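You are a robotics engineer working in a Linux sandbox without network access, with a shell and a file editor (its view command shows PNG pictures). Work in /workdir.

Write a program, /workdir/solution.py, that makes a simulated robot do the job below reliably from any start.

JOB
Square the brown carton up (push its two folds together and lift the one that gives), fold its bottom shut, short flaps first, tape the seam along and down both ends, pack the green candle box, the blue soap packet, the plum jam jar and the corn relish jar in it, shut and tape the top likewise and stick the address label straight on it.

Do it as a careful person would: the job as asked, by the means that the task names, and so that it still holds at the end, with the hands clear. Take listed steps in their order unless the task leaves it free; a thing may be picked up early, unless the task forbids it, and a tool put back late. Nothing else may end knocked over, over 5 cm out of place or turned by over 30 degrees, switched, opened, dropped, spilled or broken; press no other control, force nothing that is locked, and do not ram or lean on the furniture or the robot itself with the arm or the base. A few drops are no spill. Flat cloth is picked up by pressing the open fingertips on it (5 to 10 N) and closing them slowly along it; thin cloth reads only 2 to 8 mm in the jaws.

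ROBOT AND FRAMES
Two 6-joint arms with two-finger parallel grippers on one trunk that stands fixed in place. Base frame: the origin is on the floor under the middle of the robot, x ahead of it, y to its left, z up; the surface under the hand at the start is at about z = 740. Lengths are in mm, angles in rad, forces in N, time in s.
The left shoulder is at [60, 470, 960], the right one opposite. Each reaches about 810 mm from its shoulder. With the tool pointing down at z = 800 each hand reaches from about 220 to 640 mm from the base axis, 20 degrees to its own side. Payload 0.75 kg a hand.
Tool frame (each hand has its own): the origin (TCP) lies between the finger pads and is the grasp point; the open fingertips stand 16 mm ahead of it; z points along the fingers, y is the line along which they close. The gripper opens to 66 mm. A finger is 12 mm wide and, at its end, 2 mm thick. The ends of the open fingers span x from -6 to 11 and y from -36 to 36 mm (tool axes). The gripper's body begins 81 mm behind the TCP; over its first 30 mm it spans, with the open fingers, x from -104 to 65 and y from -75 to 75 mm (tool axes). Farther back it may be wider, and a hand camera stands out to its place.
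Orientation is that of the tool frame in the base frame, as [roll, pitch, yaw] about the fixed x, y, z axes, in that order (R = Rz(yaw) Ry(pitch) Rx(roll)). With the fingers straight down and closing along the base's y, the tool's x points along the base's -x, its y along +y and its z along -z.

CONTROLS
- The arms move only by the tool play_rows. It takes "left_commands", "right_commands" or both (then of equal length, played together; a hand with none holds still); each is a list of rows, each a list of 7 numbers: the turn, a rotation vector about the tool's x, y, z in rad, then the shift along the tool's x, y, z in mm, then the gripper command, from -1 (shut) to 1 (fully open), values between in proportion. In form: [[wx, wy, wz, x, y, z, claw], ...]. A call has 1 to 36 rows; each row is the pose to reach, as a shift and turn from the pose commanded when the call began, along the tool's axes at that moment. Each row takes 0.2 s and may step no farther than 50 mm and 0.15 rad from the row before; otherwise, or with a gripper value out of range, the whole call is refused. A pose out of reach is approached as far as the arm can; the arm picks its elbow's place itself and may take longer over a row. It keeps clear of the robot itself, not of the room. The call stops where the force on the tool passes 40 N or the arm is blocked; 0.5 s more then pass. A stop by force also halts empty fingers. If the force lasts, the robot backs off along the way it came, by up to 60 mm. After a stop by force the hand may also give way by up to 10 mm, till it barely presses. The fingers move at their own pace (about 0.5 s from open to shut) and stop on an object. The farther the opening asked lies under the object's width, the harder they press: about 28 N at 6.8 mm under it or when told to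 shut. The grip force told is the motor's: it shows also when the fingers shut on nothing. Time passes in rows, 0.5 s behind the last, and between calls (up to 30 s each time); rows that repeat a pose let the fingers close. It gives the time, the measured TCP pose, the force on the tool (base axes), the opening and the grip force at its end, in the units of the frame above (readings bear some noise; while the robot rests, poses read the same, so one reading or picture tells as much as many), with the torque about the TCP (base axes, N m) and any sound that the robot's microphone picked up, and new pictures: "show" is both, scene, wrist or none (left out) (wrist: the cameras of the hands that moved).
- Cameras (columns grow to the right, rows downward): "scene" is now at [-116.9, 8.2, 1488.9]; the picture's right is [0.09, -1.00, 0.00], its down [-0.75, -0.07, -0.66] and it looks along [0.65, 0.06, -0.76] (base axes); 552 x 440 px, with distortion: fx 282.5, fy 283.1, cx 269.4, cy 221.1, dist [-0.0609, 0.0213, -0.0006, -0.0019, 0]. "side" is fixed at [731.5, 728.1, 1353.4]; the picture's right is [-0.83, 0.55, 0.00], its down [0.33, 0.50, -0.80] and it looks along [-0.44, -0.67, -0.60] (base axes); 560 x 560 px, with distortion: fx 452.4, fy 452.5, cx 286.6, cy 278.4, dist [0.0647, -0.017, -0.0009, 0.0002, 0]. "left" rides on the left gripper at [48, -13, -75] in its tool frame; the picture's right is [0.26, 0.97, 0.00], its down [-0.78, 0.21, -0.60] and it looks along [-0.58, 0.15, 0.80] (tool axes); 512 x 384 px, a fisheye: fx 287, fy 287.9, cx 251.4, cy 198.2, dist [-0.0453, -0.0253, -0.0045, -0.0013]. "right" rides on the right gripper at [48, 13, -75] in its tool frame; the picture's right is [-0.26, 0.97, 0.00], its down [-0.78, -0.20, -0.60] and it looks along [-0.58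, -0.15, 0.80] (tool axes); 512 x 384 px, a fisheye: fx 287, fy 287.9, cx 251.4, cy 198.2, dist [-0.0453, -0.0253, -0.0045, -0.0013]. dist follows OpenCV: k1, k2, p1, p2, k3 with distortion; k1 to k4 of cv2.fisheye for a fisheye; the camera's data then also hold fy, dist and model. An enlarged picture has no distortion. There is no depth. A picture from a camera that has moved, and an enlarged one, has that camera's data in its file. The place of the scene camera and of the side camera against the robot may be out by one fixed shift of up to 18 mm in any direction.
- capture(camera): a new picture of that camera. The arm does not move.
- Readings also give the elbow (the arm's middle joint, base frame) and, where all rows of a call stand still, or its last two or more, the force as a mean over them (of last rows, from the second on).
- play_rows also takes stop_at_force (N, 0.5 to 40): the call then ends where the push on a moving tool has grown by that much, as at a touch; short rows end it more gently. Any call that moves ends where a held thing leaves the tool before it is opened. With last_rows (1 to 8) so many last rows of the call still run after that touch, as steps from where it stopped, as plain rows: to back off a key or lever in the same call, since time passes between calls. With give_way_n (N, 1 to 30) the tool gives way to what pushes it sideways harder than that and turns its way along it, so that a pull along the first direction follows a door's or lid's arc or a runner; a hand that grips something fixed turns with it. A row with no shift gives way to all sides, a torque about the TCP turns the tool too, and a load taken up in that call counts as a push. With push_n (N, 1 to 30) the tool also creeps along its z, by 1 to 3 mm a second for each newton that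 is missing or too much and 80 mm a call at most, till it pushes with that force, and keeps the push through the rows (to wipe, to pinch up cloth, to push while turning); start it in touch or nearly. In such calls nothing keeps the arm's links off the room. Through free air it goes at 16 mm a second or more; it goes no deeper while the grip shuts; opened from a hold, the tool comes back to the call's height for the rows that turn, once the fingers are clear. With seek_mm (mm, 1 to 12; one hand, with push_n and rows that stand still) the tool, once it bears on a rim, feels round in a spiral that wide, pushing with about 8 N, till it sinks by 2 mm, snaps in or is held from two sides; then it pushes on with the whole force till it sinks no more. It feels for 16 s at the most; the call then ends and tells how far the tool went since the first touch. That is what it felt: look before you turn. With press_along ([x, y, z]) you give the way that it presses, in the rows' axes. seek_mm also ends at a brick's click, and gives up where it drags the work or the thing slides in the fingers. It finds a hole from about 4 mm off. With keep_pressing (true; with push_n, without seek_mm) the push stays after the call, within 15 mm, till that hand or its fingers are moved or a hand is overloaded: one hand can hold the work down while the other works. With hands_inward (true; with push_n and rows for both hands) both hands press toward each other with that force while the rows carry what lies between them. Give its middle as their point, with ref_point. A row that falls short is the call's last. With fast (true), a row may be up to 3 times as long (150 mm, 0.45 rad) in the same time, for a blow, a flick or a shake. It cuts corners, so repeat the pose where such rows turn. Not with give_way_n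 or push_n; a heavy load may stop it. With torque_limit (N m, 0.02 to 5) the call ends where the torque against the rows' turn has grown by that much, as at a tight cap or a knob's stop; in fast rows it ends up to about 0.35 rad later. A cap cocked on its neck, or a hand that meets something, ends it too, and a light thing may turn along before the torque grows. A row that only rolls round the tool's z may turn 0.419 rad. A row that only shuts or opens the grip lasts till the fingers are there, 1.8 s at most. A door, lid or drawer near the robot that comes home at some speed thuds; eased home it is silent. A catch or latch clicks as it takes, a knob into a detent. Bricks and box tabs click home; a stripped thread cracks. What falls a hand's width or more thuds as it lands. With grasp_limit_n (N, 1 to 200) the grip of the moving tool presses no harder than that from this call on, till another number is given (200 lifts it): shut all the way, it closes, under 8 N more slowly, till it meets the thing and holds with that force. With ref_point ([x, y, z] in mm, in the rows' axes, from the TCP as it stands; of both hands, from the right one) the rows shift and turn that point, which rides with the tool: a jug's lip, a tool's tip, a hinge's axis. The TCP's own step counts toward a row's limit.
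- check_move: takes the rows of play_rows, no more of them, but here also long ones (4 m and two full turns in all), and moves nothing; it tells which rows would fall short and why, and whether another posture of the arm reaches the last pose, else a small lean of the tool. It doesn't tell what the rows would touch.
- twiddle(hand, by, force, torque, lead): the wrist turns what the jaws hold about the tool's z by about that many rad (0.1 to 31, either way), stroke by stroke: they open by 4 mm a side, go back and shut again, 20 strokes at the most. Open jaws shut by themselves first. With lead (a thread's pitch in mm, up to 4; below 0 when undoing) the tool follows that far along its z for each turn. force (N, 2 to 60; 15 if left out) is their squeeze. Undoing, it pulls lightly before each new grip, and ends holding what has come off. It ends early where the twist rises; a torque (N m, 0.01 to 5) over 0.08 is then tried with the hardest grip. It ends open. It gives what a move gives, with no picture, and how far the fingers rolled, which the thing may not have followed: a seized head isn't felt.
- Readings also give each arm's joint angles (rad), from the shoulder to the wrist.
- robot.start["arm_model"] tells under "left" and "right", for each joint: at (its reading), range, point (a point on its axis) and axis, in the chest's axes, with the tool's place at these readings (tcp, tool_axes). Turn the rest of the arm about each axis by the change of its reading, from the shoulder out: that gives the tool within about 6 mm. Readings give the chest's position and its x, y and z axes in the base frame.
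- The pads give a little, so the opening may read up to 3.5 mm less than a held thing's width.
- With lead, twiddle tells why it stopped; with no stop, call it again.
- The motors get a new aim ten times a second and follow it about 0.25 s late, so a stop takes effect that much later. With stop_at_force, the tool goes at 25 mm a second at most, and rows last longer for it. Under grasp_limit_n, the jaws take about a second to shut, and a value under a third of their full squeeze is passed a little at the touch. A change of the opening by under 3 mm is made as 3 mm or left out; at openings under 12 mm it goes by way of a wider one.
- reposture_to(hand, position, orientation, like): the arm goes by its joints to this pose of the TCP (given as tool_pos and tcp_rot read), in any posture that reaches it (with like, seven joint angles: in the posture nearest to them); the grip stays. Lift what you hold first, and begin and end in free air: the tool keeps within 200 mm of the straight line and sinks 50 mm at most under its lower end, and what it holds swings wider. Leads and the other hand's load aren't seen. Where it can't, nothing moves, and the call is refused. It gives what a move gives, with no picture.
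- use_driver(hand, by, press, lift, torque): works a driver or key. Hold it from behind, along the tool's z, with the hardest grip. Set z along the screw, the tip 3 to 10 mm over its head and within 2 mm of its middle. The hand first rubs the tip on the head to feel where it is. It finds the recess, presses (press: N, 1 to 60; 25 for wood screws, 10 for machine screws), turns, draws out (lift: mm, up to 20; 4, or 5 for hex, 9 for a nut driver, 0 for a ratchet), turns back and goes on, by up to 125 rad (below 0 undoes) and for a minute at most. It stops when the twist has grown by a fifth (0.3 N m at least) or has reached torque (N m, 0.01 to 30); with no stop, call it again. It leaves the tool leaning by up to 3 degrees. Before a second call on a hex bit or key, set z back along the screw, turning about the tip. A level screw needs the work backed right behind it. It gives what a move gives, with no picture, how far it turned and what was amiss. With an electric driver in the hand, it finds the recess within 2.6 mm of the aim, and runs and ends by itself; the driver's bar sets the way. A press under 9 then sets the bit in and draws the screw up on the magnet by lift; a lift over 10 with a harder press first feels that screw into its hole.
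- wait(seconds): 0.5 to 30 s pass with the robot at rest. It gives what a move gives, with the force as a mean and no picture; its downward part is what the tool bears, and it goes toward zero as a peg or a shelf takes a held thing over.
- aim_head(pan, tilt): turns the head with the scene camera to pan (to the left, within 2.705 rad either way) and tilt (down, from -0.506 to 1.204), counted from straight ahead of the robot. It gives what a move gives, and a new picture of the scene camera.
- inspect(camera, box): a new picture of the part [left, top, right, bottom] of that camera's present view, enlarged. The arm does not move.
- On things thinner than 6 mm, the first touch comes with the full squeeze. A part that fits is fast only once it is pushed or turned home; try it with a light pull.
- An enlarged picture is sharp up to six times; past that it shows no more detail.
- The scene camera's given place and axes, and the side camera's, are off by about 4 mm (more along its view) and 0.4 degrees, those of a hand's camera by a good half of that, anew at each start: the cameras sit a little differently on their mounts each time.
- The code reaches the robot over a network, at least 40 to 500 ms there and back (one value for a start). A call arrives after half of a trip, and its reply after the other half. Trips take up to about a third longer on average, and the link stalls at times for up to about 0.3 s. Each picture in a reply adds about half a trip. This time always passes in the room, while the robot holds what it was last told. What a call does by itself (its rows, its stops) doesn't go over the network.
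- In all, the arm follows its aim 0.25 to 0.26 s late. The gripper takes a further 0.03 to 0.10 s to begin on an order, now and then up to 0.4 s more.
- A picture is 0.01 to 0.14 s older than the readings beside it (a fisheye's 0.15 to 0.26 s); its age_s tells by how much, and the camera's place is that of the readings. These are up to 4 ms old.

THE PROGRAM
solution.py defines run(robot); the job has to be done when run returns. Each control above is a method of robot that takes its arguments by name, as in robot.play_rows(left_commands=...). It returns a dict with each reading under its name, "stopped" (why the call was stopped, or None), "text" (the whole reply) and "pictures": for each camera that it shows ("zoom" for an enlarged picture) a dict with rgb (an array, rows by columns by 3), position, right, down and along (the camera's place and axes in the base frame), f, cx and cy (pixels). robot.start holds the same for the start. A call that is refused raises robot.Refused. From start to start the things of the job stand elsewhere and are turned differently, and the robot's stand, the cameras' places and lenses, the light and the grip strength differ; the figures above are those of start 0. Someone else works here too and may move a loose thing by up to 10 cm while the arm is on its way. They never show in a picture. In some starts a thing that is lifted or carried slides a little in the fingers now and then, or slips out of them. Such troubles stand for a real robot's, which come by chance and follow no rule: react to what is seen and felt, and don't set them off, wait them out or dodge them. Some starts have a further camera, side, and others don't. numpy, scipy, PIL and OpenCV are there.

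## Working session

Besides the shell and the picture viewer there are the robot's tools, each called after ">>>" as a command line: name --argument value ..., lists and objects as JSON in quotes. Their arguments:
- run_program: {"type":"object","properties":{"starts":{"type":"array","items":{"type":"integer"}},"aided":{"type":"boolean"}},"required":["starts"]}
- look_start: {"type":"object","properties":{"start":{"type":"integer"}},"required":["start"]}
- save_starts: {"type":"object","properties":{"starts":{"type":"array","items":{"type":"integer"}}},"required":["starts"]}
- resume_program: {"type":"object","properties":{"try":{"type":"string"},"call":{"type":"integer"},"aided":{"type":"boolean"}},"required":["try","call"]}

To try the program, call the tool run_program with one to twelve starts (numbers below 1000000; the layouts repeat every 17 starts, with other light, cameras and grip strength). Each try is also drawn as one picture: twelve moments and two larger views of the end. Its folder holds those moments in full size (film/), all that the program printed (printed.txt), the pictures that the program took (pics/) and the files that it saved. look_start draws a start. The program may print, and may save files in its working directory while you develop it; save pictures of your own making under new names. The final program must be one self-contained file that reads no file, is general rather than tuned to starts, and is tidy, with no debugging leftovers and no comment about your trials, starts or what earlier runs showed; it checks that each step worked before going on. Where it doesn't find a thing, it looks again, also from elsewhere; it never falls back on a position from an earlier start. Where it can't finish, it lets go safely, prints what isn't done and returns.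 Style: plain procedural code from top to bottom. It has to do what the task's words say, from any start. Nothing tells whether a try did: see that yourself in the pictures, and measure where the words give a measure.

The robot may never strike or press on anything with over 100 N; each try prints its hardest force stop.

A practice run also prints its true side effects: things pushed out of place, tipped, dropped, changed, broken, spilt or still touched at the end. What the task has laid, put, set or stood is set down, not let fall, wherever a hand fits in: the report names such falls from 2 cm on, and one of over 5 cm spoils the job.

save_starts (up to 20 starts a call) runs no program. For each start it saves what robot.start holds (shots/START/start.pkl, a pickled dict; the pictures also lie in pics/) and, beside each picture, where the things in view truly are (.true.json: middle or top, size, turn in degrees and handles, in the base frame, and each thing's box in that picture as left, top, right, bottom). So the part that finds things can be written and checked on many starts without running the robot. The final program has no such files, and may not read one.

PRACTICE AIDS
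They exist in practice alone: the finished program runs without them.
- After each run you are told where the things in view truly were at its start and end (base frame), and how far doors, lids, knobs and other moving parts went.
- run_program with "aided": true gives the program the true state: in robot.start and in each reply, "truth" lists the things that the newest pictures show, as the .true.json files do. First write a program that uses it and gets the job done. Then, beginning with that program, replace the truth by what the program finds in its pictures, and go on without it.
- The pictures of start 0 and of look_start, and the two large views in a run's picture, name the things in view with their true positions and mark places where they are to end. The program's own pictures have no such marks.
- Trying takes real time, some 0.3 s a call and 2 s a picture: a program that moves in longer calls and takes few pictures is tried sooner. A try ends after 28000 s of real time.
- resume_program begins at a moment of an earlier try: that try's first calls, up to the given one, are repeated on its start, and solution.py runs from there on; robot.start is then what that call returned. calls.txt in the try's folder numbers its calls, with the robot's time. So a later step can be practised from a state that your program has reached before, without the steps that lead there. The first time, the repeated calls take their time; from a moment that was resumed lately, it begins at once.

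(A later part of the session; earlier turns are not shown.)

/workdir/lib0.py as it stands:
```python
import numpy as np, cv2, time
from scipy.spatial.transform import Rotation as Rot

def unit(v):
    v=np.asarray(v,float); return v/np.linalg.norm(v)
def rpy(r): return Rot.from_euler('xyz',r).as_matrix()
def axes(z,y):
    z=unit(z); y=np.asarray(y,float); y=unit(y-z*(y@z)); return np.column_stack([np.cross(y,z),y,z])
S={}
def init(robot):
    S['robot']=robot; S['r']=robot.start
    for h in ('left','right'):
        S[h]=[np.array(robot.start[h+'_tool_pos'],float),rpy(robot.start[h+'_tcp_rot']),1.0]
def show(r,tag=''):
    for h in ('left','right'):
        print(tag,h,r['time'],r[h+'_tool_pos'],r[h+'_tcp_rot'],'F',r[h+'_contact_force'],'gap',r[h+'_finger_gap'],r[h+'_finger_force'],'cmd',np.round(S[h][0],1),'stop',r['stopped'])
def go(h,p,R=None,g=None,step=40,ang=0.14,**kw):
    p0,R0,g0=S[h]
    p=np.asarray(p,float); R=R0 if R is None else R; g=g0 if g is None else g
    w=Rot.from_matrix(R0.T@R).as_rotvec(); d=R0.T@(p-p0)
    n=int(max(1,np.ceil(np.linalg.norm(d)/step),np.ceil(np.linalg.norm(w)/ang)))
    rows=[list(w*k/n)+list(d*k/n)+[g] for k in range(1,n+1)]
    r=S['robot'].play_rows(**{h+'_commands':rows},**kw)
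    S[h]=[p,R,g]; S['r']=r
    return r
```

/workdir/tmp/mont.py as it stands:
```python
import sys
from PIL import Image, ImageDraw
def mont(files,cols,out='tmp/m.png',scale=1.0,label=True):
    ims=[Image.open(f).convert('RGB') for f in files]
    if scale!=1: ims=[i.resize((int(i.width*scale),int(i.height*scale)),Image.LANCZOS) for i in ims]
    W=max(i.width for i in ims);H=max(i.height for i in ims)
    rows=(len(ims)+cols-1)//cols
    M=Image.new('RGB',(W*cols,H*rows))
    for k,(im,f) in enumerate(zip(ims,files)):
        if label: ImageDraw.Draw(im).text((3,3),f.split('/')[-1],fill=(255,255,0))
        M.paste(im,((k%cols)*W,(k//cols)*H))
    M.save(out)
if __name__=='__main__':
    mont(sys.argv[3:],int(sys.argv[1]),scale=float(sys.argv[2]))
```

View /workdir/tmp/m.png

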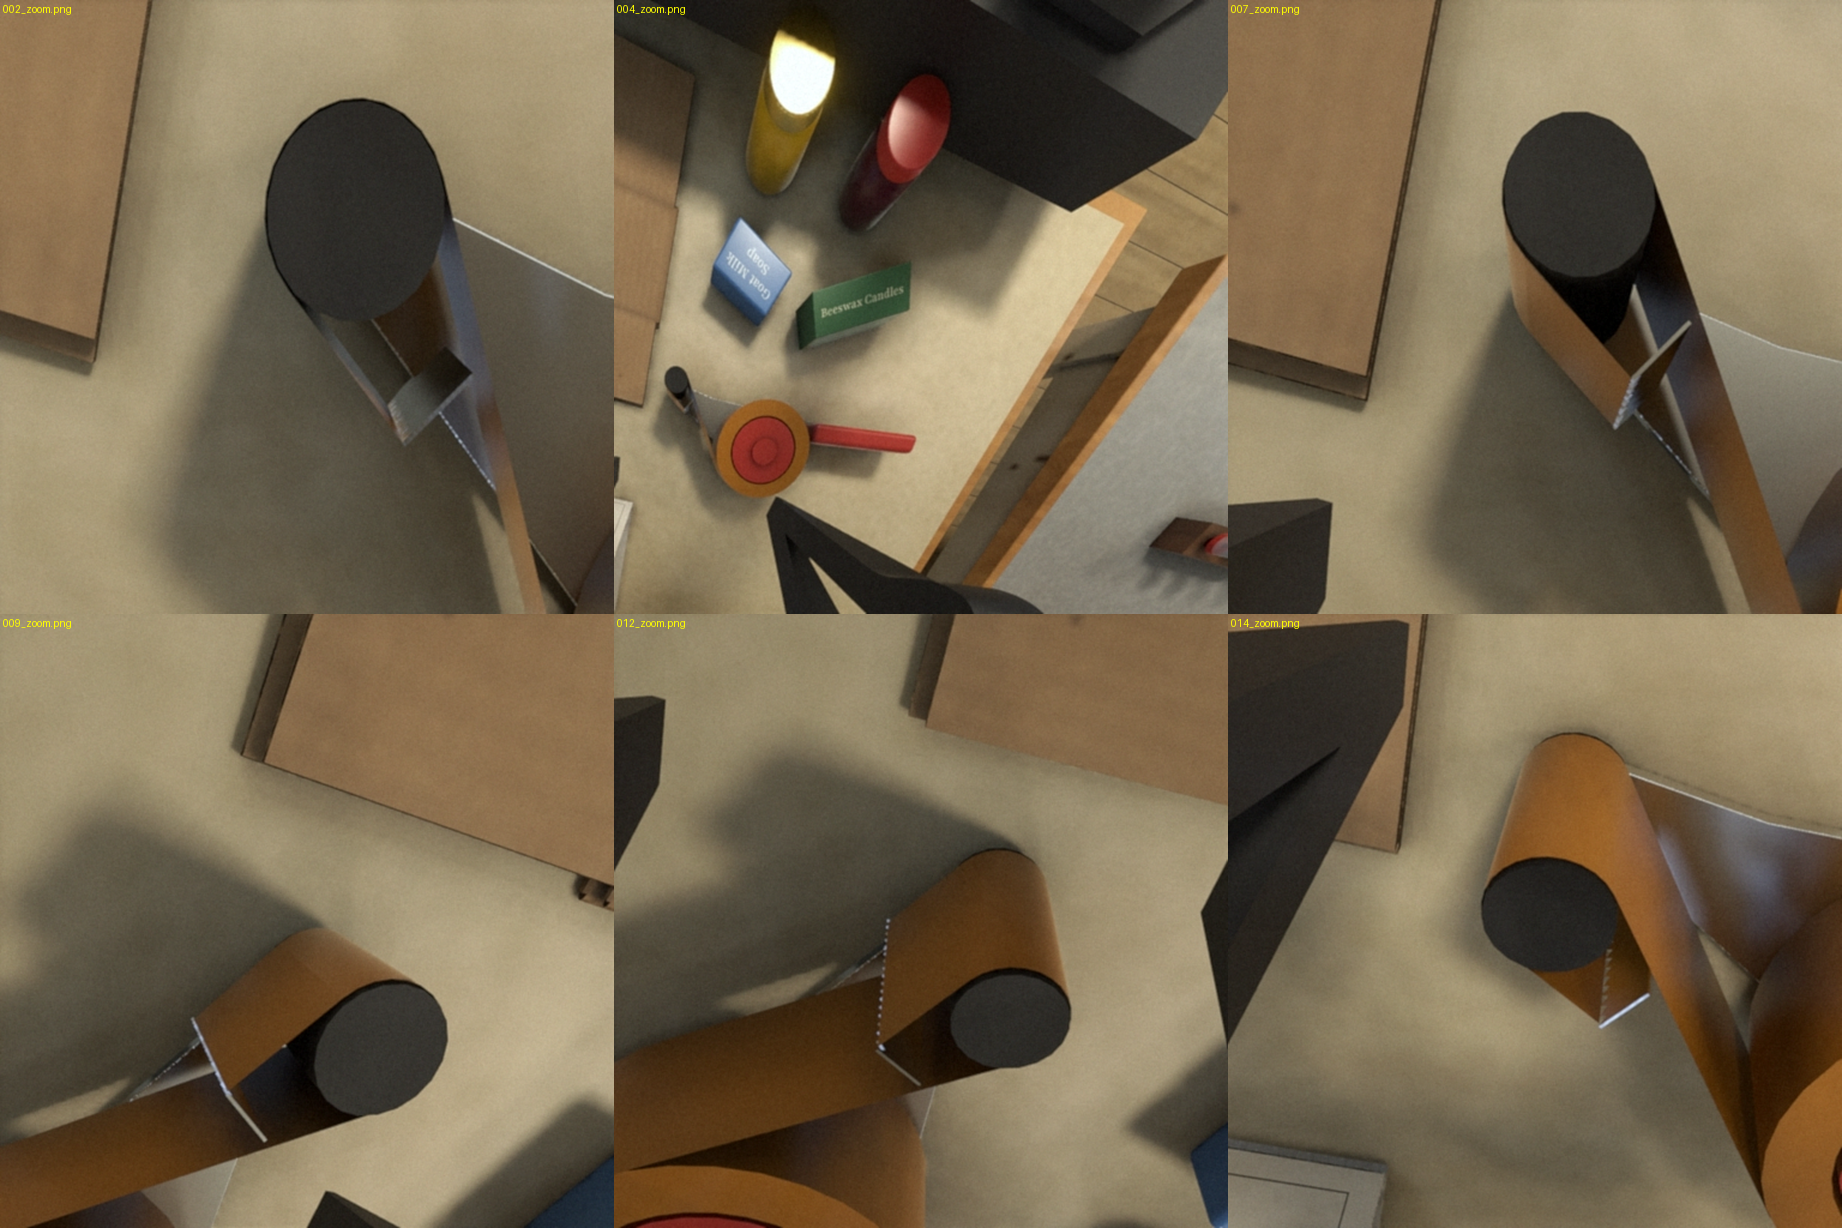

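```bash
cd /workdir
cat > kin.py <<'E'
import numpy as np, pickle
from scipy.spatial.transform import Rotation as Rot
st=pickle.load(open('shots/0/start.pkl','rb'))
M=st['arm_model']
def fk(h,q):
    m=M[h]; R=np.eye(3); t=np.zeros(3); pts=[]
    for i in range(7):
        a=np.array(m['axis'][i]); p=np.array(m['point'][i])
        pts.append(R@p+t+[0,0,960])
        if np.linalg.norm(a)<.5: continue
        Ri=Rot.from_rotvec(a/np.linalg.norm(a)*(q[i]-m['at'][i])).as_matrix()
        t=t+R@(p-Ri@p); R=R@Ri
    return R@np.array(m['tcp'])+t+[0,0,960], R@np.array(m['tool_axes']).T, pts
if __name__=='__main__':
    np.set_printoptions(precision=3,suppress=True)
    for h in ('left','right'):
        for q in ([0]*7,[0,0,0,np.pi/2,0,0,0],[0.1,0,0,np.pi/2,0,0,0],[0,0,0,np.pi/2,0.1,0,0],[0,0,0,np.pi/2,0,0.1,0],[0,0,0,np.pi/2,0,0,0.1]):
            p,R,pts=fk(h,q); print(h,np.round(q,2),p,R.T.round(2).tolist(),pts[3],pts[5])
    for s in range(5):
        st=pickle.load(open(f'shots/{s}/start.pkl','rb'))
        for h in ('left','right'): print(fk(h,st[h+'_joint angles'])[0]-st[h+'_tool_pos'])
E
python3 kin.py
cat lib0.py > solution.py; cat >> solution.py <<'E'
def proj(pic,P):
    d=np.asarray(P,float)-pic['position']; x,y,z=d@pic['right'],d@pic['down'],d@pic['along']
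    return np.array([pic['cx']+pic['f']*x/z,pic['cy']+pic.get('fy',pic['f'])*y/z])
def zoom(robot,cam,P,w):
    u=proj(robot.start['pictures'][cam],P)
    robot.inspect(camera=cam,box=[int(max(0,u[0]-w)),int(max(0,u[1]-w*.8)),int(min(551,u[0]+w)),int(min(439,u[1]+w*.8))])
def run(robot):
    init(robot)
    v=unit([0.65,0,-0.76]); z=unit([0.76,0,0.65])
    P=np.array([380,0,1000.])
    r=go('right',[330,-400,1000],axes([0,0,-1],[0,1,0]))
    # tool along -y, seen from three sides
    r=go('left',[330,-80,960],axes([0,-1,0],[0.76,0,0.65]),g=-1); show(r); zoom(robot,'scene',[330,10,960],70)
    r=go('left',[330,-80,960],axes([0,-1,0],[0.76,0,0.65]),g=1); r=go('left',[330,-80,960]); show(r); zoom(robot,'scene',[330,10,960],70)
    r=go('left',[330,-80,960],axes([0,-1,0],[0.65,0,-0.76]),g=-1); show(r); zoom(robot,'scene',[330,10,960],70)
    r=go('left',[330,-80,960],axes([0,-1,0],[-0.76,0,-0.65]),g=-1); show(r); zoom(robot,'scene',[330,10,960],70)
    print(r['text'])
E
```

```text
left [0 0 0 0 0 0 0] [ 119.573  470.065 1759.834] [[1.0, -0.0, 0.0], [0.0, 1.0, -0.0], [-0.0, 0.0, 1.0]] [ 119.518  470.022 1260.037] [ 119.567  469.979 1560.125]
left [0.   0.   0.   1.57 0.   0.   0.  ] [ 619.315  470.04  1259.983] [[0.0, -0.0, -1.0], [0.0, 1.0, -0.0], [1.0, -0.0, 0.0]] [ 119.518  470.022 1260.037] [ 419.606  469.964 1259.989]
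left [0.1  0.   0.   1.57 0.   0.   0.  ] [ 616.525  414.202 1259.983] [[0.0, -0.0, -1.0], [0.1, 1.0, -0.0], [1.0, -0.1, 0.0]] [ 119.223  464.08  1260.037] [ 417.806  434.063 1259.989]
left [0.   0.   0.   1.57 0.1  0.   0.  ] [ 619.315  470.037 1259.979] [[0.0, -0.1, -0.99], [0.0, 0.99, -0.1], [1.0, 0.0, 0.0]] [ 119.518  470.022 1260.037] [ 419.606  469.96  1259.992]
left [0.   0.   0.   1.57 0.   0.1  0.  ] [ 618.317  470.043 1240.045] [[-0.1, -0.0, -1.0], [-0.0, 1.0, -0.0], [1.0, 0.0, -0.1]] [ 119.518  470.022 1260.037] [ 419.606  469.964 1259.989]
left [0.   0.   0.   1.57 0.   0.   0.1 ] [ 619.315  470.04  1259.978] [[0.0, -0.1, -0.99], [0.0, 0.99, -0.1], [1.0, 0.0, 0.0]] [ 119.518  470.022 1260.037] [ 419.606  469.964 1259.989]
right [0 0 0 0 0 0 0] [ 119.483 -470.031 1759.702] [[1.0, 0.0, 0.0], [-0.0, 1.0, -0.0], [-0.0, 0.0, 1.0]] [ 119.597 -469.97  1260.007] [ 119.577 -469.976 1559.976]
right [0.   0.   0.   1.57 0.   0.   0.  ] [ 619.292 -470.04  1260.121] [[0.0, 0.0, -1.0], [-0.0, 1.0, 0.0], [1.0, 0.0, 0.0]] [ 119.597 -469.97  1260.007] [ 419.566 -469.982 1260.027]
right [0.1  0.   0.   1.57 0.   0.   0.  ] [ 616.501 -414.203 1260.121] [[0.0, 0.0, -1.0], [-0.1, 1.0, 0.0], [1.0, 0.1, 0.0]] [ 119.296 -464.02  1260.007] [ 417.768 -434.085 1260.027]
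right [0.   0.   0.   1.57 0.1  0.   0.  ] [ 619.292 -470.046 1260.119] [[0.0, 0.1, -0.99], [-0.0, 0.99, 0.1], [1.0, -0.0, 0.0]] [ 119.597 -469.97  1260.007] [ 419.566 -469.979 1260.031]
right [0.   0.   0.   1.57 0.   0.1  0.  ] [ 618.303 -470.039 1240.181] [[-0.1, 0.0, -1.0], [0.0, 1.0, 0.0], [1.0, 0.0, -0.1]] [ 119.597 -469.97  1260.007] [ 419.566 -469.982 1260.027]
right [0.   0.   0.   1.57 0.   0.   0.1 ] [ 619.292 -470.046 1260.117] [[0.0, 0.1, -0.99], [-0.0, 0.99, 0.1], [1.0, -0.0, 0.0]] [ 119.597 -469.97  1260.007] [ 419.566 -469.982 1260.027]
[ 0.25  -0.329  0.284]
[ 0.161 -0.059 -0.243]
[0.04  0.181 0.275]
[ 0.173 -0.493 -0.848]
[-0.047 -0.363  0.36 ]
[-0.489 -0.091  0.183]
[-0.18  -0.158 -0.16 ]
[-0.054 -0.113  0.341]
[ 0.106 -0.532  0.081]
[-0.219 -0.032 -0.469]
```

>>> run_program --starts '[3]'

```text
start 3: the program ran to its end; ended at 15 s after 10 calls; force stops 0; side effects: none; picture: runs/005_start3/film.png
truly, at the start (base frame, mm): brown carton middle [415.0, 5.0, 742.0], turned -90.0 degrees; green candle box middle [415.0, 325.0, 760.0], turned 98.0 degrees; brown carton inside top [370.0, 5.0, 828.0], turned -90.0 degrees; blue soap packet middle [410.0, 198.0, 755.0], turned -4.0 degrees; plum jam jar middle [311.0, 368.0, 773.0], turned 159.0 degrees; corn relish jar middle [305.0, 205.0, 773.0], turned -90.0 degrees; address label middle [495.0, -400.0, 815.0], turned -90.0 degrees; red tape gun middle [550.0, 306.0, 769.0], turned -82.0 degrees; brown carton front bottom flap middle [321.0, 5.0, 742.0], turned to 0.0 degrees (shut 90.0, open 0.0); brown carton left bottom flap middle [325.0, 40.0, 749.0], turned to 0.0 degrees (shut 90.0, open 0.0); brown carton back bottom flap middle [321.0, -165.0, 752.0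], turned to 0.0 degrees (shut 90.0, open 0.0); brown carton left wall middle [415.0, 40.0, 749.0], turned to 2.0 degrees (shut 90.0, open 0.0); brown carton back wall middle [415.0, -165.0, 752.0], turned to 178.0 degrees (shut 90.0, open 0.0); brown carton left top flap middle [505.0, 40.0, 749.0], turned to 0.0 degrees (shut 90.0, open 0.0); brown carton front top flap middle [509.0, 5.0, 742.0], turned to 0.0 degrees (shut 90.0, open 0.0); brown carton back top flap middle [509.0, -165.0, 752.0], turned to 0.0 degrees (shut 90.0, open 0.0)
truly, at the end (base frame, mm): brown carton middle [415.0, 5.0, 742.0], turned -90.0 degrees; green candle box middle [415.0, 325.0, 760.0], turned 98.0 degrees; brown carton inside top [370.0, 5.0, 828.0], turned -90.0 degrees; blue soap packet middle [410.0, 198.0, 755.0], turned -4.0 degrees; plum jam jar middle [311.0, 368.0, 773.0], turned 159.0 degrees; corn relish jar middle [305.0, 205.0, 773.0], turned -90.0 degrees; address label middle [495.0, -400.0, 815.0], turned -90.0 degrees; brown carton left bottom flap middle [325.0, 40.0, 749.0], turned to 0.0 degrees (shut 90.0, open 0.0); brown carton left wall middle [415.0, 40.0, 749.0], turned to 2.0 degrees (shut 90.0, open 0.0); brown carton front bottom flap middle [321.0, 5.0, 742.0], turned to 0.0 degrees (shut 90.0, open 0.0); brown carton left top flap middle [505.0, 40.0, 749.0], turned to 0.0 degrees (shut 90.0, open 0.0); label feeder middle [521.0, -400.0, 777.0], turned -90.0 degrees; brown carton front top flap middle [509.0, 5.0, 742.0], turned to 0.0 degrees (shut 90.0, open 0.0); brown carton right bottom flap middle [325.0, -200.0, 745.0], turned to -0.0 degrees (shut 90.0, open 0.0); brown carton right wall middle [415.0, -200.0, 745.0], turned to 2.0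 degrees (shut 90.0, open 0.0); brown carton back bottom flap middle [321.0, -165.0, 752.0], turned to 0.0 degrees (shut 90.0, open 0.0)
truly, parts that move: brown carton front bottom flap turns from 90 (shut) to 0 (open) degrees: 0 at the start, 0 to 0 on the way, 0 at the end; brown carton left bottom flap turns from 90 (shut) to 0 (open) degrees: 0 at the start, 0 to 0 on the way, 0 at the end; brown carton back bottom flap turns from 90 (shut) to 0 (open) degrees: 0 at the start, 0 to 0 on the way, 0 at the end; brown carton left wall turns from 90 (shut) to 0 (open) degrees: 2 at the start, 2 to 2 on the way, 2 at the end; brown carton back wall turns from 90 (shut) to 0 (open) degrees: 178 at the start, 178 to 178 on the way, 178 at the end; brown carton left top flap turns from 90 (shut) to 0 (open) degrees: 0 at the start, 0 to 0 on the way, 0 at the end; brown carton front top flap turns from 90 (shut) to 0 (open) degrees: 0 at the start, 0 to 0 on the way, 0 at the end; brown carton back top flap turns from 90 (shut) to 0 (open) degrees: 0 at the start, 0 to 0 on the way, 0 at the end
 left 5.4 [368.6, 81.4, 998.2] [3.021, 0.974, 2.066] F [1.6, 0.2, 2.2] gap 0.0 18.5 cmd [330. -80. 960.] stop None
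 right 5.4 [330.5, -398.5, 997.9] [3.133, -0.014, 3.14] F [3.6, 1.6, 1.2] gap 65.9 0.0 cmd [ 330. -400. 1000.] stop None
 left 7.8 [368.3, 81.5, 997.6] [3.019, 0.979, 2.071] F [0.5, 0.0, 2.7] gap 65.9 0.0 cmd [330. -80. 960.] stop None
 right 7.8 [330.5, -398.5, 997.9] [3.133, -0.014, 3.14] F [4.1, 0.8, 1.0] gap 65.9 0.0 cmd [ 330. -400. 1000.] stop None
 left 11.1 [366.8, 81.7, 995.5] [-2.168, 0.065, -2.545] F [1.8, -0.3, 0.8] gap 0.0 18.9 cmd [330. -80. 960.] stop None
 right 11.1 [330.5, -398.5, 997.9] [3.133, -0.014, 3.14] F [4.4, 1.4, 0.0] gap 65.9 0.1 cmd [ 330. -400. 1000.] stop None
 left 14.5 [367.3, 82.6, 995.0] [-3.021, -0.969, -1.072] F [-1.2, 0.7, 0.3] gap 0.0 18.3 cmd [330. -80. 960.] stop None
 right 14.5 [330.5, -398.5, 997.9] [3.133, -0.014, 3.14] F [5.1, 1.6, 1.7] gap 65.9 0.0 cmd [ 330. -400. 1000.] stop None
time: 14.5
left_tool_pos: [367.3, 82.6, 995.0]
left_tcp_rot: [-3.021, -0.969, -1.072]
left_contact_force: [-1.2, 0.7, 0.3]
left_wrist_torque: [-0.08, -0.09, 0.07]
left_finger_gap: 0.0
left_finger_force: 18.3
left_joint angles: [0.887, 0.035, 0.0, 2.063, 0.428, 0.077, 2.609]
left_elbow: [104.1, 415.9, 1258.1]
right_tool_pos: [330.5, -398.5, 997.9]
right_tcp_rot: [3.133, -0.014, 3.14]
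right_contact_force: [5.1, 1.6, 1.7]
right_wrist_torque: [-0.05, 0.07, -0.01]
right_finger_gap: 65.9
right_finger_force: 0.0
right_joint angles: [0.25, -0.229, 0.0, 2.028, 0.012, 1.354, 0.248]
right_elbow: [50.0, -471.8, 1266.0]
left joints allow a turn about the tool's z of: [5.76, -0.524]
chest position: [-0.0, 0.0, 960.1]
chest axes: [[1.0, 0.0, 0.0], [0.0, 1.0, 0.0], [0.0, 0.0, 1.0]]
head pan, tilt: [0.021, 0.81]
```

```bash
cd /workdir; python3 tmp/mont.py 2 1.4 runs/005_start3/pics/*zoom.png; cat runs/005_start3/pics/*zoom.json
```

```text
{"position": [-113.5, 1.9, 1493.1], "right": [0.0205, -0.9998, 0.0], "down": [-0.7239, -0.0148, -0.6897], "along": [0.6896, 0.0141, -0.724], "f": 1207.9, "cx": 276.9, "cy": 142.6, "age_s": 0.02}{"position": [-113.5, 1.9, 1493.1], "right": [0.0205, -0.9998, 0.0], "down": [-0.7239, -0.0148, -0.6897], "along": [0.6896, 0.0141, -0.724], "f": 1207.9, "cx": 276.9, "cy": 142.6, "age_s": 0.029}{"position": [-113.5, 1.9, 1493.1], "right": [0.0205, -0.9998, 0.0], "down": [-0.7239, -0.0148, -0.6897], "along": [0.6896, 0.0141, -0.724], "f": 1207.9, "cx": 276.9, "cy": 142.6, "age_s": 0.044}{"position": [-113.5, 1.9, 1493.1], "right": [0.0205, -0.9998, 0.0], "down": [-0.7239, -0.0148, -0.6897], "along": [0.6896, 0.0141, -0.724], "f": 1207.9, "cx": 276.9, "cy": 142.6, "age_s": 0.047}
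```

View /workdir/tmp/m.png

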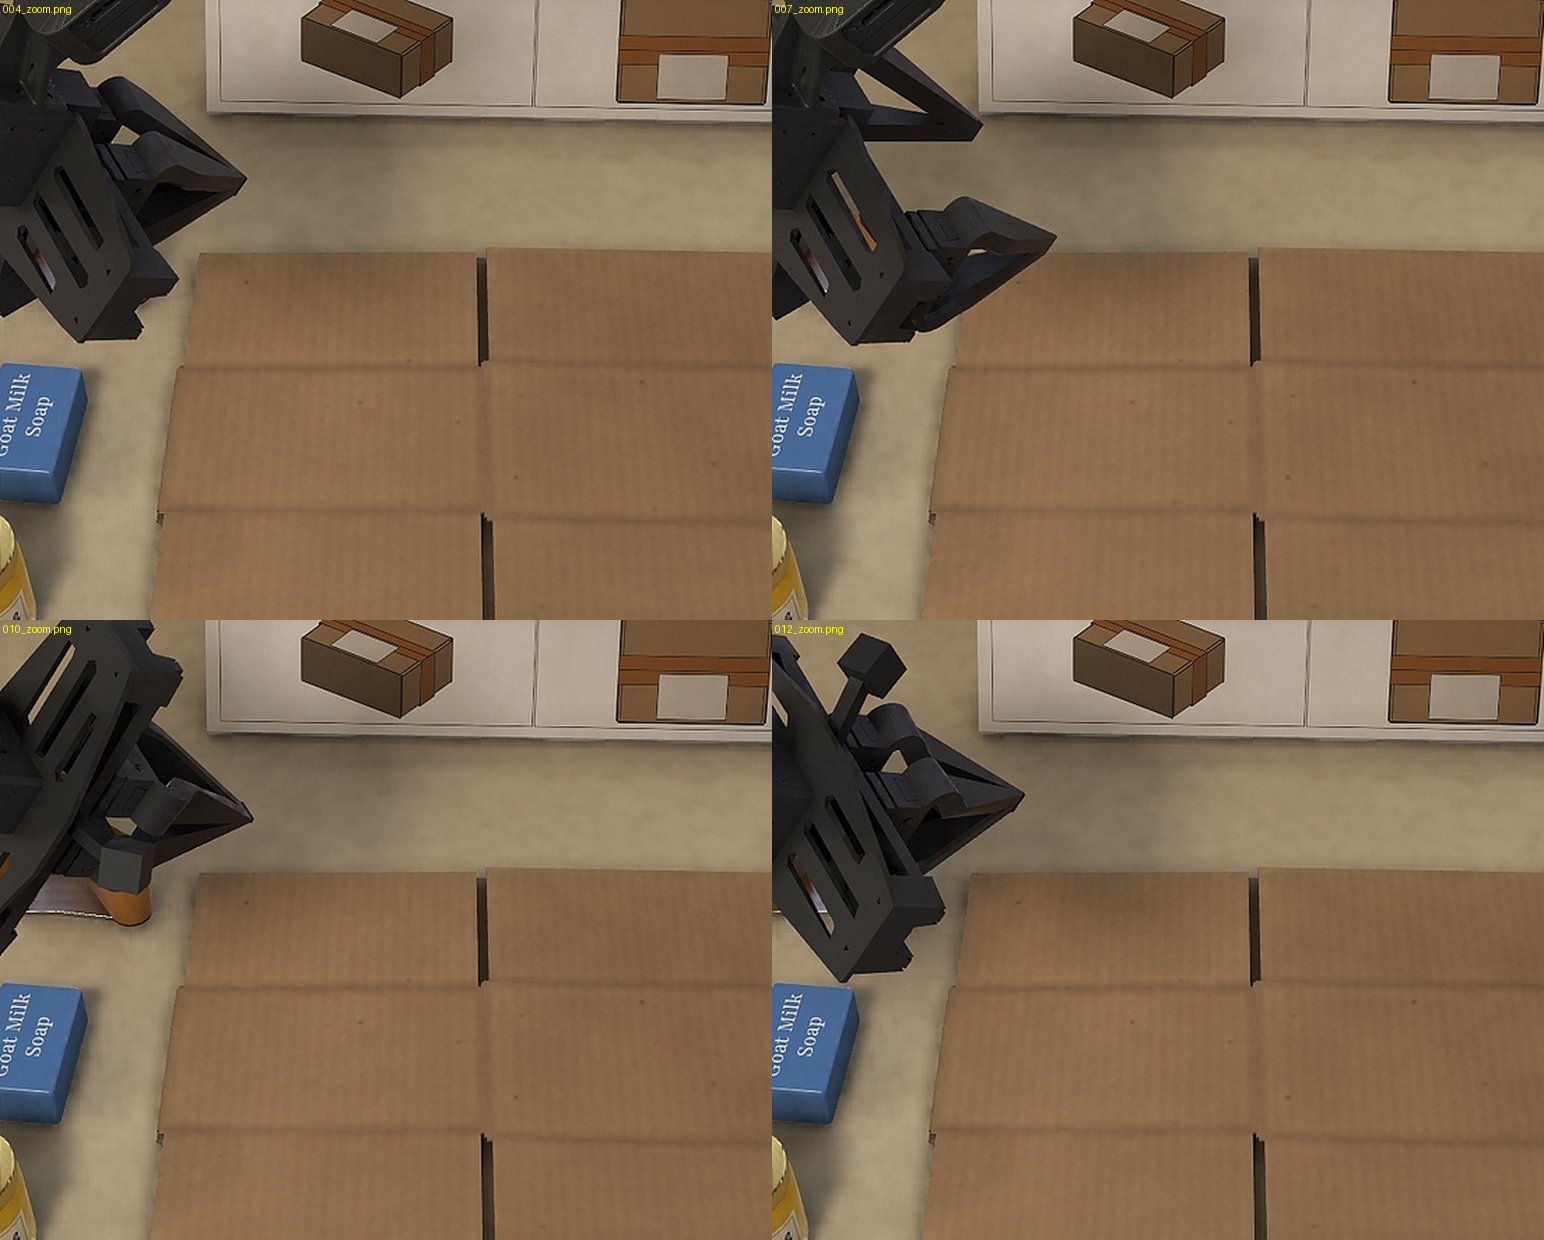

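```bash
cd /workdir; cat > lib1.py <<'E'
import numpy as np, cv2, time
from scipy.spatial.transform import Rotation as Rot
np.set_printoptions(precision=2,suppress=True,linewidth=160)
HANDS=('left','right')
SIDE={'left':1.0,'right':-1.0}
X,Y,Z=np.eye(3)
LIMITS=np.array([[-3.0,3.0],[-1.78,1.19],[0.07,3.07],[-3.0,3.0],[-1.80,2.16],[-3.0,3.0]])
UPPER=np.hypot(59.55,300.0); CRANK=np.arctan2(59.55,300.0)
S={}
def unit(v):
    v=np.asarray(v,float); return v/np.linalg.norm(v)
def turn(axis,deg): return Rot.from_rotvec(unit(axis)*np.radians(deg)).as_matrix()
def rpy(r): return Rot.from_euler('xyz',r).as_matrix()
def axes(z,y):
    z=unit(z); y=np.asarray(y,float); y=unit(y-z*(y@z)); return np.column_stack([np.cross(y,z),y,z])
def axes_x(z,x):
    return axes(z,np.cross(z,x))
def Rz(a): c,s=np.cos(a),np.sin(a); return np.array([[c,-s,0],[s,c,0],[0,0,1.]])
def Ry(a): c,s=np.cos(a),np.sin(a); return np.array([[c,0,s],[0,1.,0],[-s,0,c]])
def shoulder(h): return np.array([60.0,470.0*SIDE[h],960.0])
def fk(h,q):
    s=-SIDE[h]; A=Rz(s*q[0]); F=A@Ry(q[1]+q[2]); R=F@Rz(s*q[3])@Ry(q[4])@Rz(s*q[5])
    return shoulder(h)+A@Ry(q[1])@[59.55,0,300.0]+300.0*F[:,2]+199.7*R[:,2],R
def ik_all(h,p,R):
    s=-SIDE[h]; w=p-199.7*R[:,2]-shoulder(h); d=np.linalg.norm(w)
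    if d>UPPER+299.0 or d<60: return []
    az=np.arctan2(w[1],w[0]); pitch=np.arctan2(np.hypot(w[0],w[1]),w[2])
    a=np.arccos((UPPER**2+d*d-300.0**2)/(2*UPPER*d)); b=np.arccos((300.0**2+d*d-UPPER**2)/(600.0*d))
    q1=pitch-a-CRANK; q2=pitch+b-q1
    W=(Rz(az)@Ry(q1+q2)).T@R; out=[]
    for sg in (1,-1):
        q4=sg*np.arccos(np.clip(W[2,2],-1,1))
        out.append(np.array([s*az,q1,q2,s*np.arctan2(sg*W[1,2],sg*W[0,2]),q4,s*np.arctan2(sg*W[2,1],-sg*W[2,0])]))
    return out
def margin(q): return min((q-LIMITS[:,0]).min(),(LIMITS[:,1]-q).min())
def ik(h,p,R,near):
    c=[q for q in ik_all(h,np.asarray(p,float),R) if margin(q)>0]
    return min(c,key=lambda q:np.abs(q-near).sum()) if c else None
def joints(h): return np.delete(np.array(S['r'][h+'_joint angles'],float),2)
def pose(h): return np.array(S['r'][h+'_tool_pos'],float),rpy(S['r'][h+'_tcp_rot'])
def force(h): return np.array(S['r'][h+'_contact_force'],float)
def gap(h): return S['r'][h+'_finger_gap']
def angle(A,B): return np.linalg.norm(Rot.from_matrix(A.T@B).as_rotvec())
def init(robot):
    S['robot']=robot; S['r']=robot.start
    for h in HANDS: S[h]=[*pose(h),1.0 if gap(h)>60 else -1.0]
def extra(r):
    return [l for l in r['text'].split('\n') if not l.startswith(('time','left_','right_','chest','head pan','left joints','right joints'))]
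def show(tag='',hands=HANDS):
    r=S['r']
    for h in hands:
        p,R=pose(h)
        print(f"{tag} {h[0]} t={r['time']} p={p} err={p-S[h][0]} aerr={np.degrees(Rot.from_matrix(R@S[h][1].T).as_rotvec())} F={force(h)} gap={gap(h)}/{r[h+'_finger_force']}")
    if r['stopped'] or extra(r): print('    ',r['stopped'],extra(r))
def blend(a,b,t):
    return [a[0]+(b[0]-a[0])*t,a[1]@Rot.from_rotvec(Rot.from_matrix(a[1].T@b[1]).as_rotvec()*t).as_matrix(),b[2]]
def play(keys,step=30.0,ang=0.12,**kw):
    """keys: {hand: [(p,R,grip), ...]}; None keeps the last value."""
    hs=list(keys); full={}
    for h in hs:
        seq=[S[h]]
        for k in keys[h]:
            k=list(k)+[None]*(3-len(k))
            seq.append([seq[-1][i] if k[i] is None else (np.asarray(k[i],float) if i<2 else k[i]) for i in range(3)])
        full[h]=seq
    n=max(len(s) for s in full.values())
    for h in hs: full[h]+=[full[h][-1]]*(n-len(full[h]))
    path={h:[] for h in hs}
    for i in range(1,n):
        m=int(max(1,*[np.ceil(max(np.linalg.norm(full[h][i][0]-full[h][i-1][0])/step,angle(full[h][i][1],full[h][i-1][1])/ang)-1e-6) for h in hs]))
        for h in hs: path[h]+=[blend(full[h][i-1],full[h][i],(j+1)/m) for j in range(m)]
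    N=len(path[hs[0]]); parts=int(np.ceil(N/36)); size=int(np.ceil(N/parts))
    pic=kw.pop('show',None)
    for a in range(0,N,size):
        args=dict(kw)
        if pic and a+size>=N: args['show']=pic
        for h in hs:
            p0,R0,_=S[h]
            args[h+'_commands']=[[float(v) for v in (*Rot.from_matrix(R0.T@R).as_rotvec(),*(R0.T@(p-p0)),g)] for p,R,g in path[h][a:a+size]]
        r=S['r']=S['robot'].play_rows(**args)
        for h in hs:
            S[h]=list(path[h][a:a+size][-1])
            if r['stopped'] or 'push_n' in kw or 'give_way_n' in kw: S[h][:2]=pose(h)
        if r['stopped']: break
    return r
def go(h,p=None,R=None,g=None,**kw): return play({h:[(p,R,g)]},**kw)
def joint_keys(h,p,R,g=None,near=None):
    q0=ik(h,S[h][0],S[h][1],joints(h))
    if q0 is None or np.abs(q0-joints(h)).max()>0.3: q0=joints(h)
    q1=ik(h,p,R,q0 if near is None else near)
    if q1 is None: raise RuntimeError(f'no ik {h} {p} {R}')
    n=int(np.ceil(np.abs(q1-q0).max()/0.1))+1
    return [(*fk(h,q0+(q1-q0)*(i+1)/n),g) for i in range(n)]
def swing(h,p,R,g=None,near=None,**kw):
    kw.setdefault('step',48); kw.setdefault('ang',0.148)
    return play({h:joint_keys(h,p,R,g,near)},**kw)
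def proj(pic,P):
    d=np.asarray(P,float)-pic['position']; x,y,z=d@pic['right'],d@pic['down'],d@pic['along']
    if pic.get('model')=='fisheye':
        r=np.hypot(x,y); t=np.arctan2(r,z); k=pic['dist']; td=t*(1+k[0]*t**2+k[1]*t**4+k[2]*t**6+k[3]*t**8)
        return np.array([pic['cx']+pic['f']*td*x/r,pic['cy']+pic['fy']*td*y/r])
    return np.array([pic['cx']+pic['f']*x/z,pic['cy']+pic.get('fy',pic['f'])*y/z])
def zoom(cam,P,w,pic=None):
    pic=pic or S['robot'].start['pictures'][cam]
    u=proj(pic,P); H,W=pic['rgb'].shape[:2]; k=H/W
    r=S['robot'].inspect(camera=cam,box=[int(max(0,u[0]-w)),int(max(0,u[1]-w*k)),int(min(W-1,u[0]+w)),int(min(H-1,u[1]+w*k))])
    return r
def truth(r): return {t['name']:t for t in r.get('truth',[])}
def carton_truth(r,tag=''):
    T=truth(r); s=''
    for n,t in T.items():
        if n=='brown carton': s=f"c={t['centre']} yaw={t['yaw']} tilt={t['tilt']} z={t['foot_top_z']} "+s
        elif n.startswith('brown carton') and 'now' in t: s+=' '+''.join(w[0] for w in n.split()[2:])+('' if 'wall' in n or n.split()[2]!='back' else '')+f"={t['now']:.0f}"
    print(tag,'TRUTH',s)
E
cat lib1.py > solution.py; cat >> solution.py <<'E'
def run(robot):
    init(robot); T=truth(robot.start)
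    c=np.array(T['brown carton']['centre']); yaw=np.radians(T['brown carton']['yaw'])
    u=-np.array([np.cos(yaw),np.sin(yaw),0]); a=np.cross(u,Z)   # u: to the left, a: away
    L=c+122*u; Rr=c-292*u; L[2]=Rr[2]=740
    RL=axes(-Z-0.1*u,u); RR=axes(-Z+0.2*u,u)
    tip=lambda P,R: P-16*R[:,2]
    play({'left':[(tip(L+15*u+Z*150,RL),RL,-1),(tip(L+15*u+Z*30,RL),)],'right':[(tip(Rr-15*u+Z*150,RR),RR,-1),(tip(Rr-15*u+Z*30,RR),)]}); show('above')
    for h in HANDS:
        for k in range(9):
            go(h,S[h][0]-Z*5); show('down',[h])
            if force(h)[2]>8: break
    carton_truth(zoom('scene',c-85*u+Z*80,130))
E
```

```text
(no output)
```

>>> run_program --starts '[3]' --aided true

```text
start 3: the program ran to its end; ended at 18 s after 18 calls; force stops 0; side effects: none; picture: runs/006_start3/film.png
truly, at the start (base frame, mm): brown carton middle [415.0, 5.0, 742.0], turned -90.0 degrees; green candle box middle [415.0, 325.0, 760.0], turned 98.0 degrees; brown carton inside top [370.0, 5.0, 828.0], turned -90.0 degrees; blue soap packet middle [410.0, 198.0, 755.0], turned -4.0 degrees; plum jam jar middle [311.0, 368.0, 773.0], turned 159.0 degrees; corn relish jar middle [305.0, 205.0, 773.0], turned -90.0 degrees; address label middle [495.0, -400.0, 815.0], turned -90.0 degrees; red tape gun middle [550.0, 306.0, 769.0], turned -82.0 degrees; brown carton front bottom flap middle [321.0, 5.0, 742.0], turned to 0.0 degrees (shut 90.0, open 0.0); brown carton left bottom flap middle [325.0, 40.0, 749.0], turned to 0.0 degrees (shut 90.0, open 0.0); brown carton back bottom flap middle [321.0, -165.0, 752.0], turned to 0.0 degrees (shut 90.0, open 0.0); brown carton left wall middle [415.0, 40.0, 749.0], turned to 2.0 degrees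 (shut 90.0, open 0.0); brown carton back wall middle [415.0, -165.0, 752.0], turned to 178.0 degrees (shut 90.0, open 0.0); brown carton left top flap middle [505.0, 40.0, 749.0], turned to 0.0 degrees (shut 90.0, open 0.0); brown carton front top flap middle [509.0, 5.0, 742.0], turned to 0.0 degrees (shut 90.0, open 0.0); brown carton back top flap middle [509.0, -165.0, 752.0], turned to 0.0 degrees (shut 90.0, open 0.0)
truly, at the end (base frame, mm): brown carton middle [415.0, 5.0, 742.0], turned -90.0 degrees; green candle box middle [415.0, 325.0, 760.0], turned 98.0 degrees; brown carton inside top [370.0, 5.0, 828.0], turned -90.0 degrees; blue soap packet middle [410.0, 198.0, 755.0], turned -4.0 degrees; plum jam jar middle [311.0, 368.0, 773.0], turned 159.0 degrees; corn relish jar middle [305.0, 205.0, 773.0], turned -90.0 degrees; address label middle [495.0, -400.0, 815.0], turned -90.0 degrees; brown carton right wall middle [415.0, -200.0, 745.0], turned to 2.0 degrees (shut 90.0, open 0.0); brown carton left wall middle [415.0, 40.0, 749.0], turned to 2.0 degrees (shut 90.0, open 0.0); brown carton left top flap middle [505.0, 40.0, 749.0], turned to 0.0 degrees (shut 90.0, open 0.0); brown carton back wall middle [415.0, -165.0, 752.0], turned to 178.0 degrees (shut 90.0, open 0.0); brown carton right bottom flap middle [325.0, -200.0, 745.0], turned to -0.0 degrees (shut 90.0, open 0.0); brown carton left bottom flap middle [325.0, 40.0, 749.0], turned to 0.0 degrees (shut 90.0, open 0.0); label feeder middle [521.0, -400.0, 777.0], turned -90.0 degrees; brown carton back top flap middle [509.0, -165.0, 752.0], turned to 0.0 degrees (shut 90.0, open 0.0); brown carton front top flap middle [509.0, 5.0, 742.0], turned to 0.0 degrees (shut 90.0,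 open 0.0)
truly, parts that move: brown carton front bottom flap turns from 90 (shut) to 0 (open) degrees: 0 at the start, 0 to 0 on the way, 0 at the end; brown carton left bottom flap turns from 90 (shut) to 0 (open) degrees: 0 at the start, 0 to 0 on the way, 0 at the end; brown carton back bottom flap turns from 90 (shut) to 0 (open) degrees: 0 at the start, 0 to 0 on the way, 0 at the end; brown carton left wall turns from 90 (shut) to 0 (open) degrees: 2 at the start, 2 to 2 on the way, 2 at the end; brown carton back wall turns from 90 (shut) to 0 (open) degrees: 178 at the start, 178 to 178 on the way, 178 at the end; brown carton left top flap turns from 90 (shut) to 0 (open) degrees: 0 at the start, 0 to 0 on the way, 0 at the end; brown carton front top flap turns from 90 (shut) to 0 (open) degrees: 0 at the start, 0 to 0 on the way, 0 at the end; brown carton back top flap turns from 90 (shut) to 0 (open) degrees: 0 at the start, 0 to 0 on the way, 0 at the end
above l t=3.6 p=[419.8 142.4 794.4] err=[ 4.8  -1.19  8.48] aerr=[-0.51 -0.8   0.09] F=[ 2.1 -0.7  1.6] gap=0.0/18.1
above r t=3.6 p=[ 417.3 -301.   792.1] err=[2.3  4.14 6.41] aerr=[ 0.87 -0.4   0.09] F=[2.  0.4 1.1] gap=0.0/16.5
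down l t=4.5 p=[420.2 142.  788.4] err=[ 5.2  -1.59  7.48] aerr=[-0.51 -0.8   0.09] F=[ 0.5 -0.6  1.1] gap=0.0/18.3
down l t=5.3 p=[420. 142. 783.] err=[ 5.   -1.59  7.08] aerr=[-0.51 -0.8   0.09] F=[-0.4 -1.5  1.1] gap=0.0/18.2
down l t=6.2 p=[419.9 142.1 777.8] err=[ 4.9  -1.49  6.88] aerr=[-0.4 -0.8  0.2] F=[-0.1  0.2  1.5] gap=0.0/18.1
down l t=7.0 p=[420.3 141.8 773.5] err=[ 5.3  -1.79  7.58] aerr=[-0.4 -0.8  0.2] F=[ 1.8 -0.9  1.6] gap=0.0/18.8
down l t=7.9 p=[420.  141.8 767.6] err=[ 5.   -1.79  6.68] aerr=[-0.4 -0.8  0.2] F=[ 0.3 -0.8  1.8] gap=0.0/18.2
down l t=8.7 p=[420.2 141.5 763.5] err=[ 5.2  -2.09  7.58] aerr=[-0.51 -0.8   0.09] F=[ 1.7 -0.7  1.7] gap=0.0/18.3
down l t=9.6 p=[419.7 142.2 758.8] err=[ 4.7  -1.39  7.88] aerr=[-0.51 -0.8   0.2 ] F=[ 1.1 -1.   1.8] gap=0.0/18.1
down l t=10.4 p=[419.5 142.3 757.4] err=[ 4.5  -1.29 11.48] aerr=[-0.51 -0.8   0.09] F=[-2.3  4.9 12.2] gap=0.0/18.1
down r t=11.3 p=[ 417.3 -300.9  786. ] err=[2.3  4.24 5.31] aerr=[ 0.87 -0.52  0.04] F=[1.2 0.6 2.5] gap=0.0/17.1
down r t=12.2 p=[ 416.7 -300.8  781.2] err=[1.7  4.34 5.51] aerr=[ 0.87 -0.29 -0.09] F=[ 0.6 -0.5  1.2] gap=0.0/17.7
down r t=13.0 p=[ 417.3 -300.8  776.8] err=[2.3  4.34 6.11] aerr=[ 0.87 -0.29 -0.09] F=[ 0.8 -0.1  1.5] gap=0.0/17.2
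down r t=13.9 p=[ 417.2 -300.9  772.3] err=[2.2  4.24 6.61] aerr=[ 0.87 -0.29 -0.09] F=[ 0.1 -0.4  1.9] gap=0.0/17.3
down r t=14.7 p=[ 417.3 -301.   766.6] err=[2.3  4.14 5.91] aerr=[ 0.87 -0.29  0.04] F=[ 0.6 -0.1  1.8] gap=0.0/17.5
down r t=15.6 p=[ 417.5 -300.9  761.7] err=[2.5  4.24 6.01] aerr=[ 0.87 -0.46 -0.09] F=[1.1 0.5 2.4] gap=0.0/17.1
down r t=16.4 p=[ 417.1 -300.8  756.8] err=[2.1  4.34 6.11] aerr=[ 0.87 -0.4  -0.2 ] F=[0.2 0.3 1.7] gap=0.0/17.3
down r t=17.3 p=[ 417.5 -300.6  755.9] err=[ 2.5   4.54 10.21] aerr=[ 0.99 -0.63  0.1 ] F=[-3.8 -3.6 12.8] gap=0.0/17.3
 TRUTH c=[415.0, 5.0, 742.0] yaw=-90.0 tilt=0 z=[740.0, 743.0]  lw=2 ltf=0 bw=178 rbf=-0 lbf=0 btf=0 ftf=0 bbf=0
```

```bash
cd /workdir; cat runs/006_start3/calls.txt | tail -3; ls runs/006_start3/pics
```

```text
16 16.4 s play_rows
17 17.3 s play_rows
18 17.4 s inspect
000_left.json
000_left.png
000_right.json
000_right.png
000_scene.json
000_scene.png
000_side.json
000_side.png
021_zoom.json
021_zoom.png
```

```bash
cd /workdir; cat lib1.py > solution.py; cat >> solution.py <<'E'
def run(robot):
    init(robot); T=truth(robot.start)
    go('right',[330,-400,1000])
    cam=robot.start['pictures']['scene']['position']
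    P=np.array([420,30,900.]); v=unit(P-cam); z=unit(np.cross(v,X)); z=z*np.sign(-z[1]); z=unit(z-v*(z@v))
    P0=P+40*z
    R=axes_x(z,-v)
    print(ik_all('left',P0,R))
    swing('left',P0,R,-1); show('',['left']); zoom('scene',P-50*z,55)
    go('left',g=1);go('left'); zoom('scene',P-50*z,55)
    go('left',R=axes(z,v),g=-1); show('',['left']); zoom('scene',P-50*z,55)
    go('left',R=axes_x(z,v),g=-1); show('',['left']); zoom('scene',P-50*z,55)
    print(robot.start['pictures']['scene']['position'])
E
```

```text
(no output)
```

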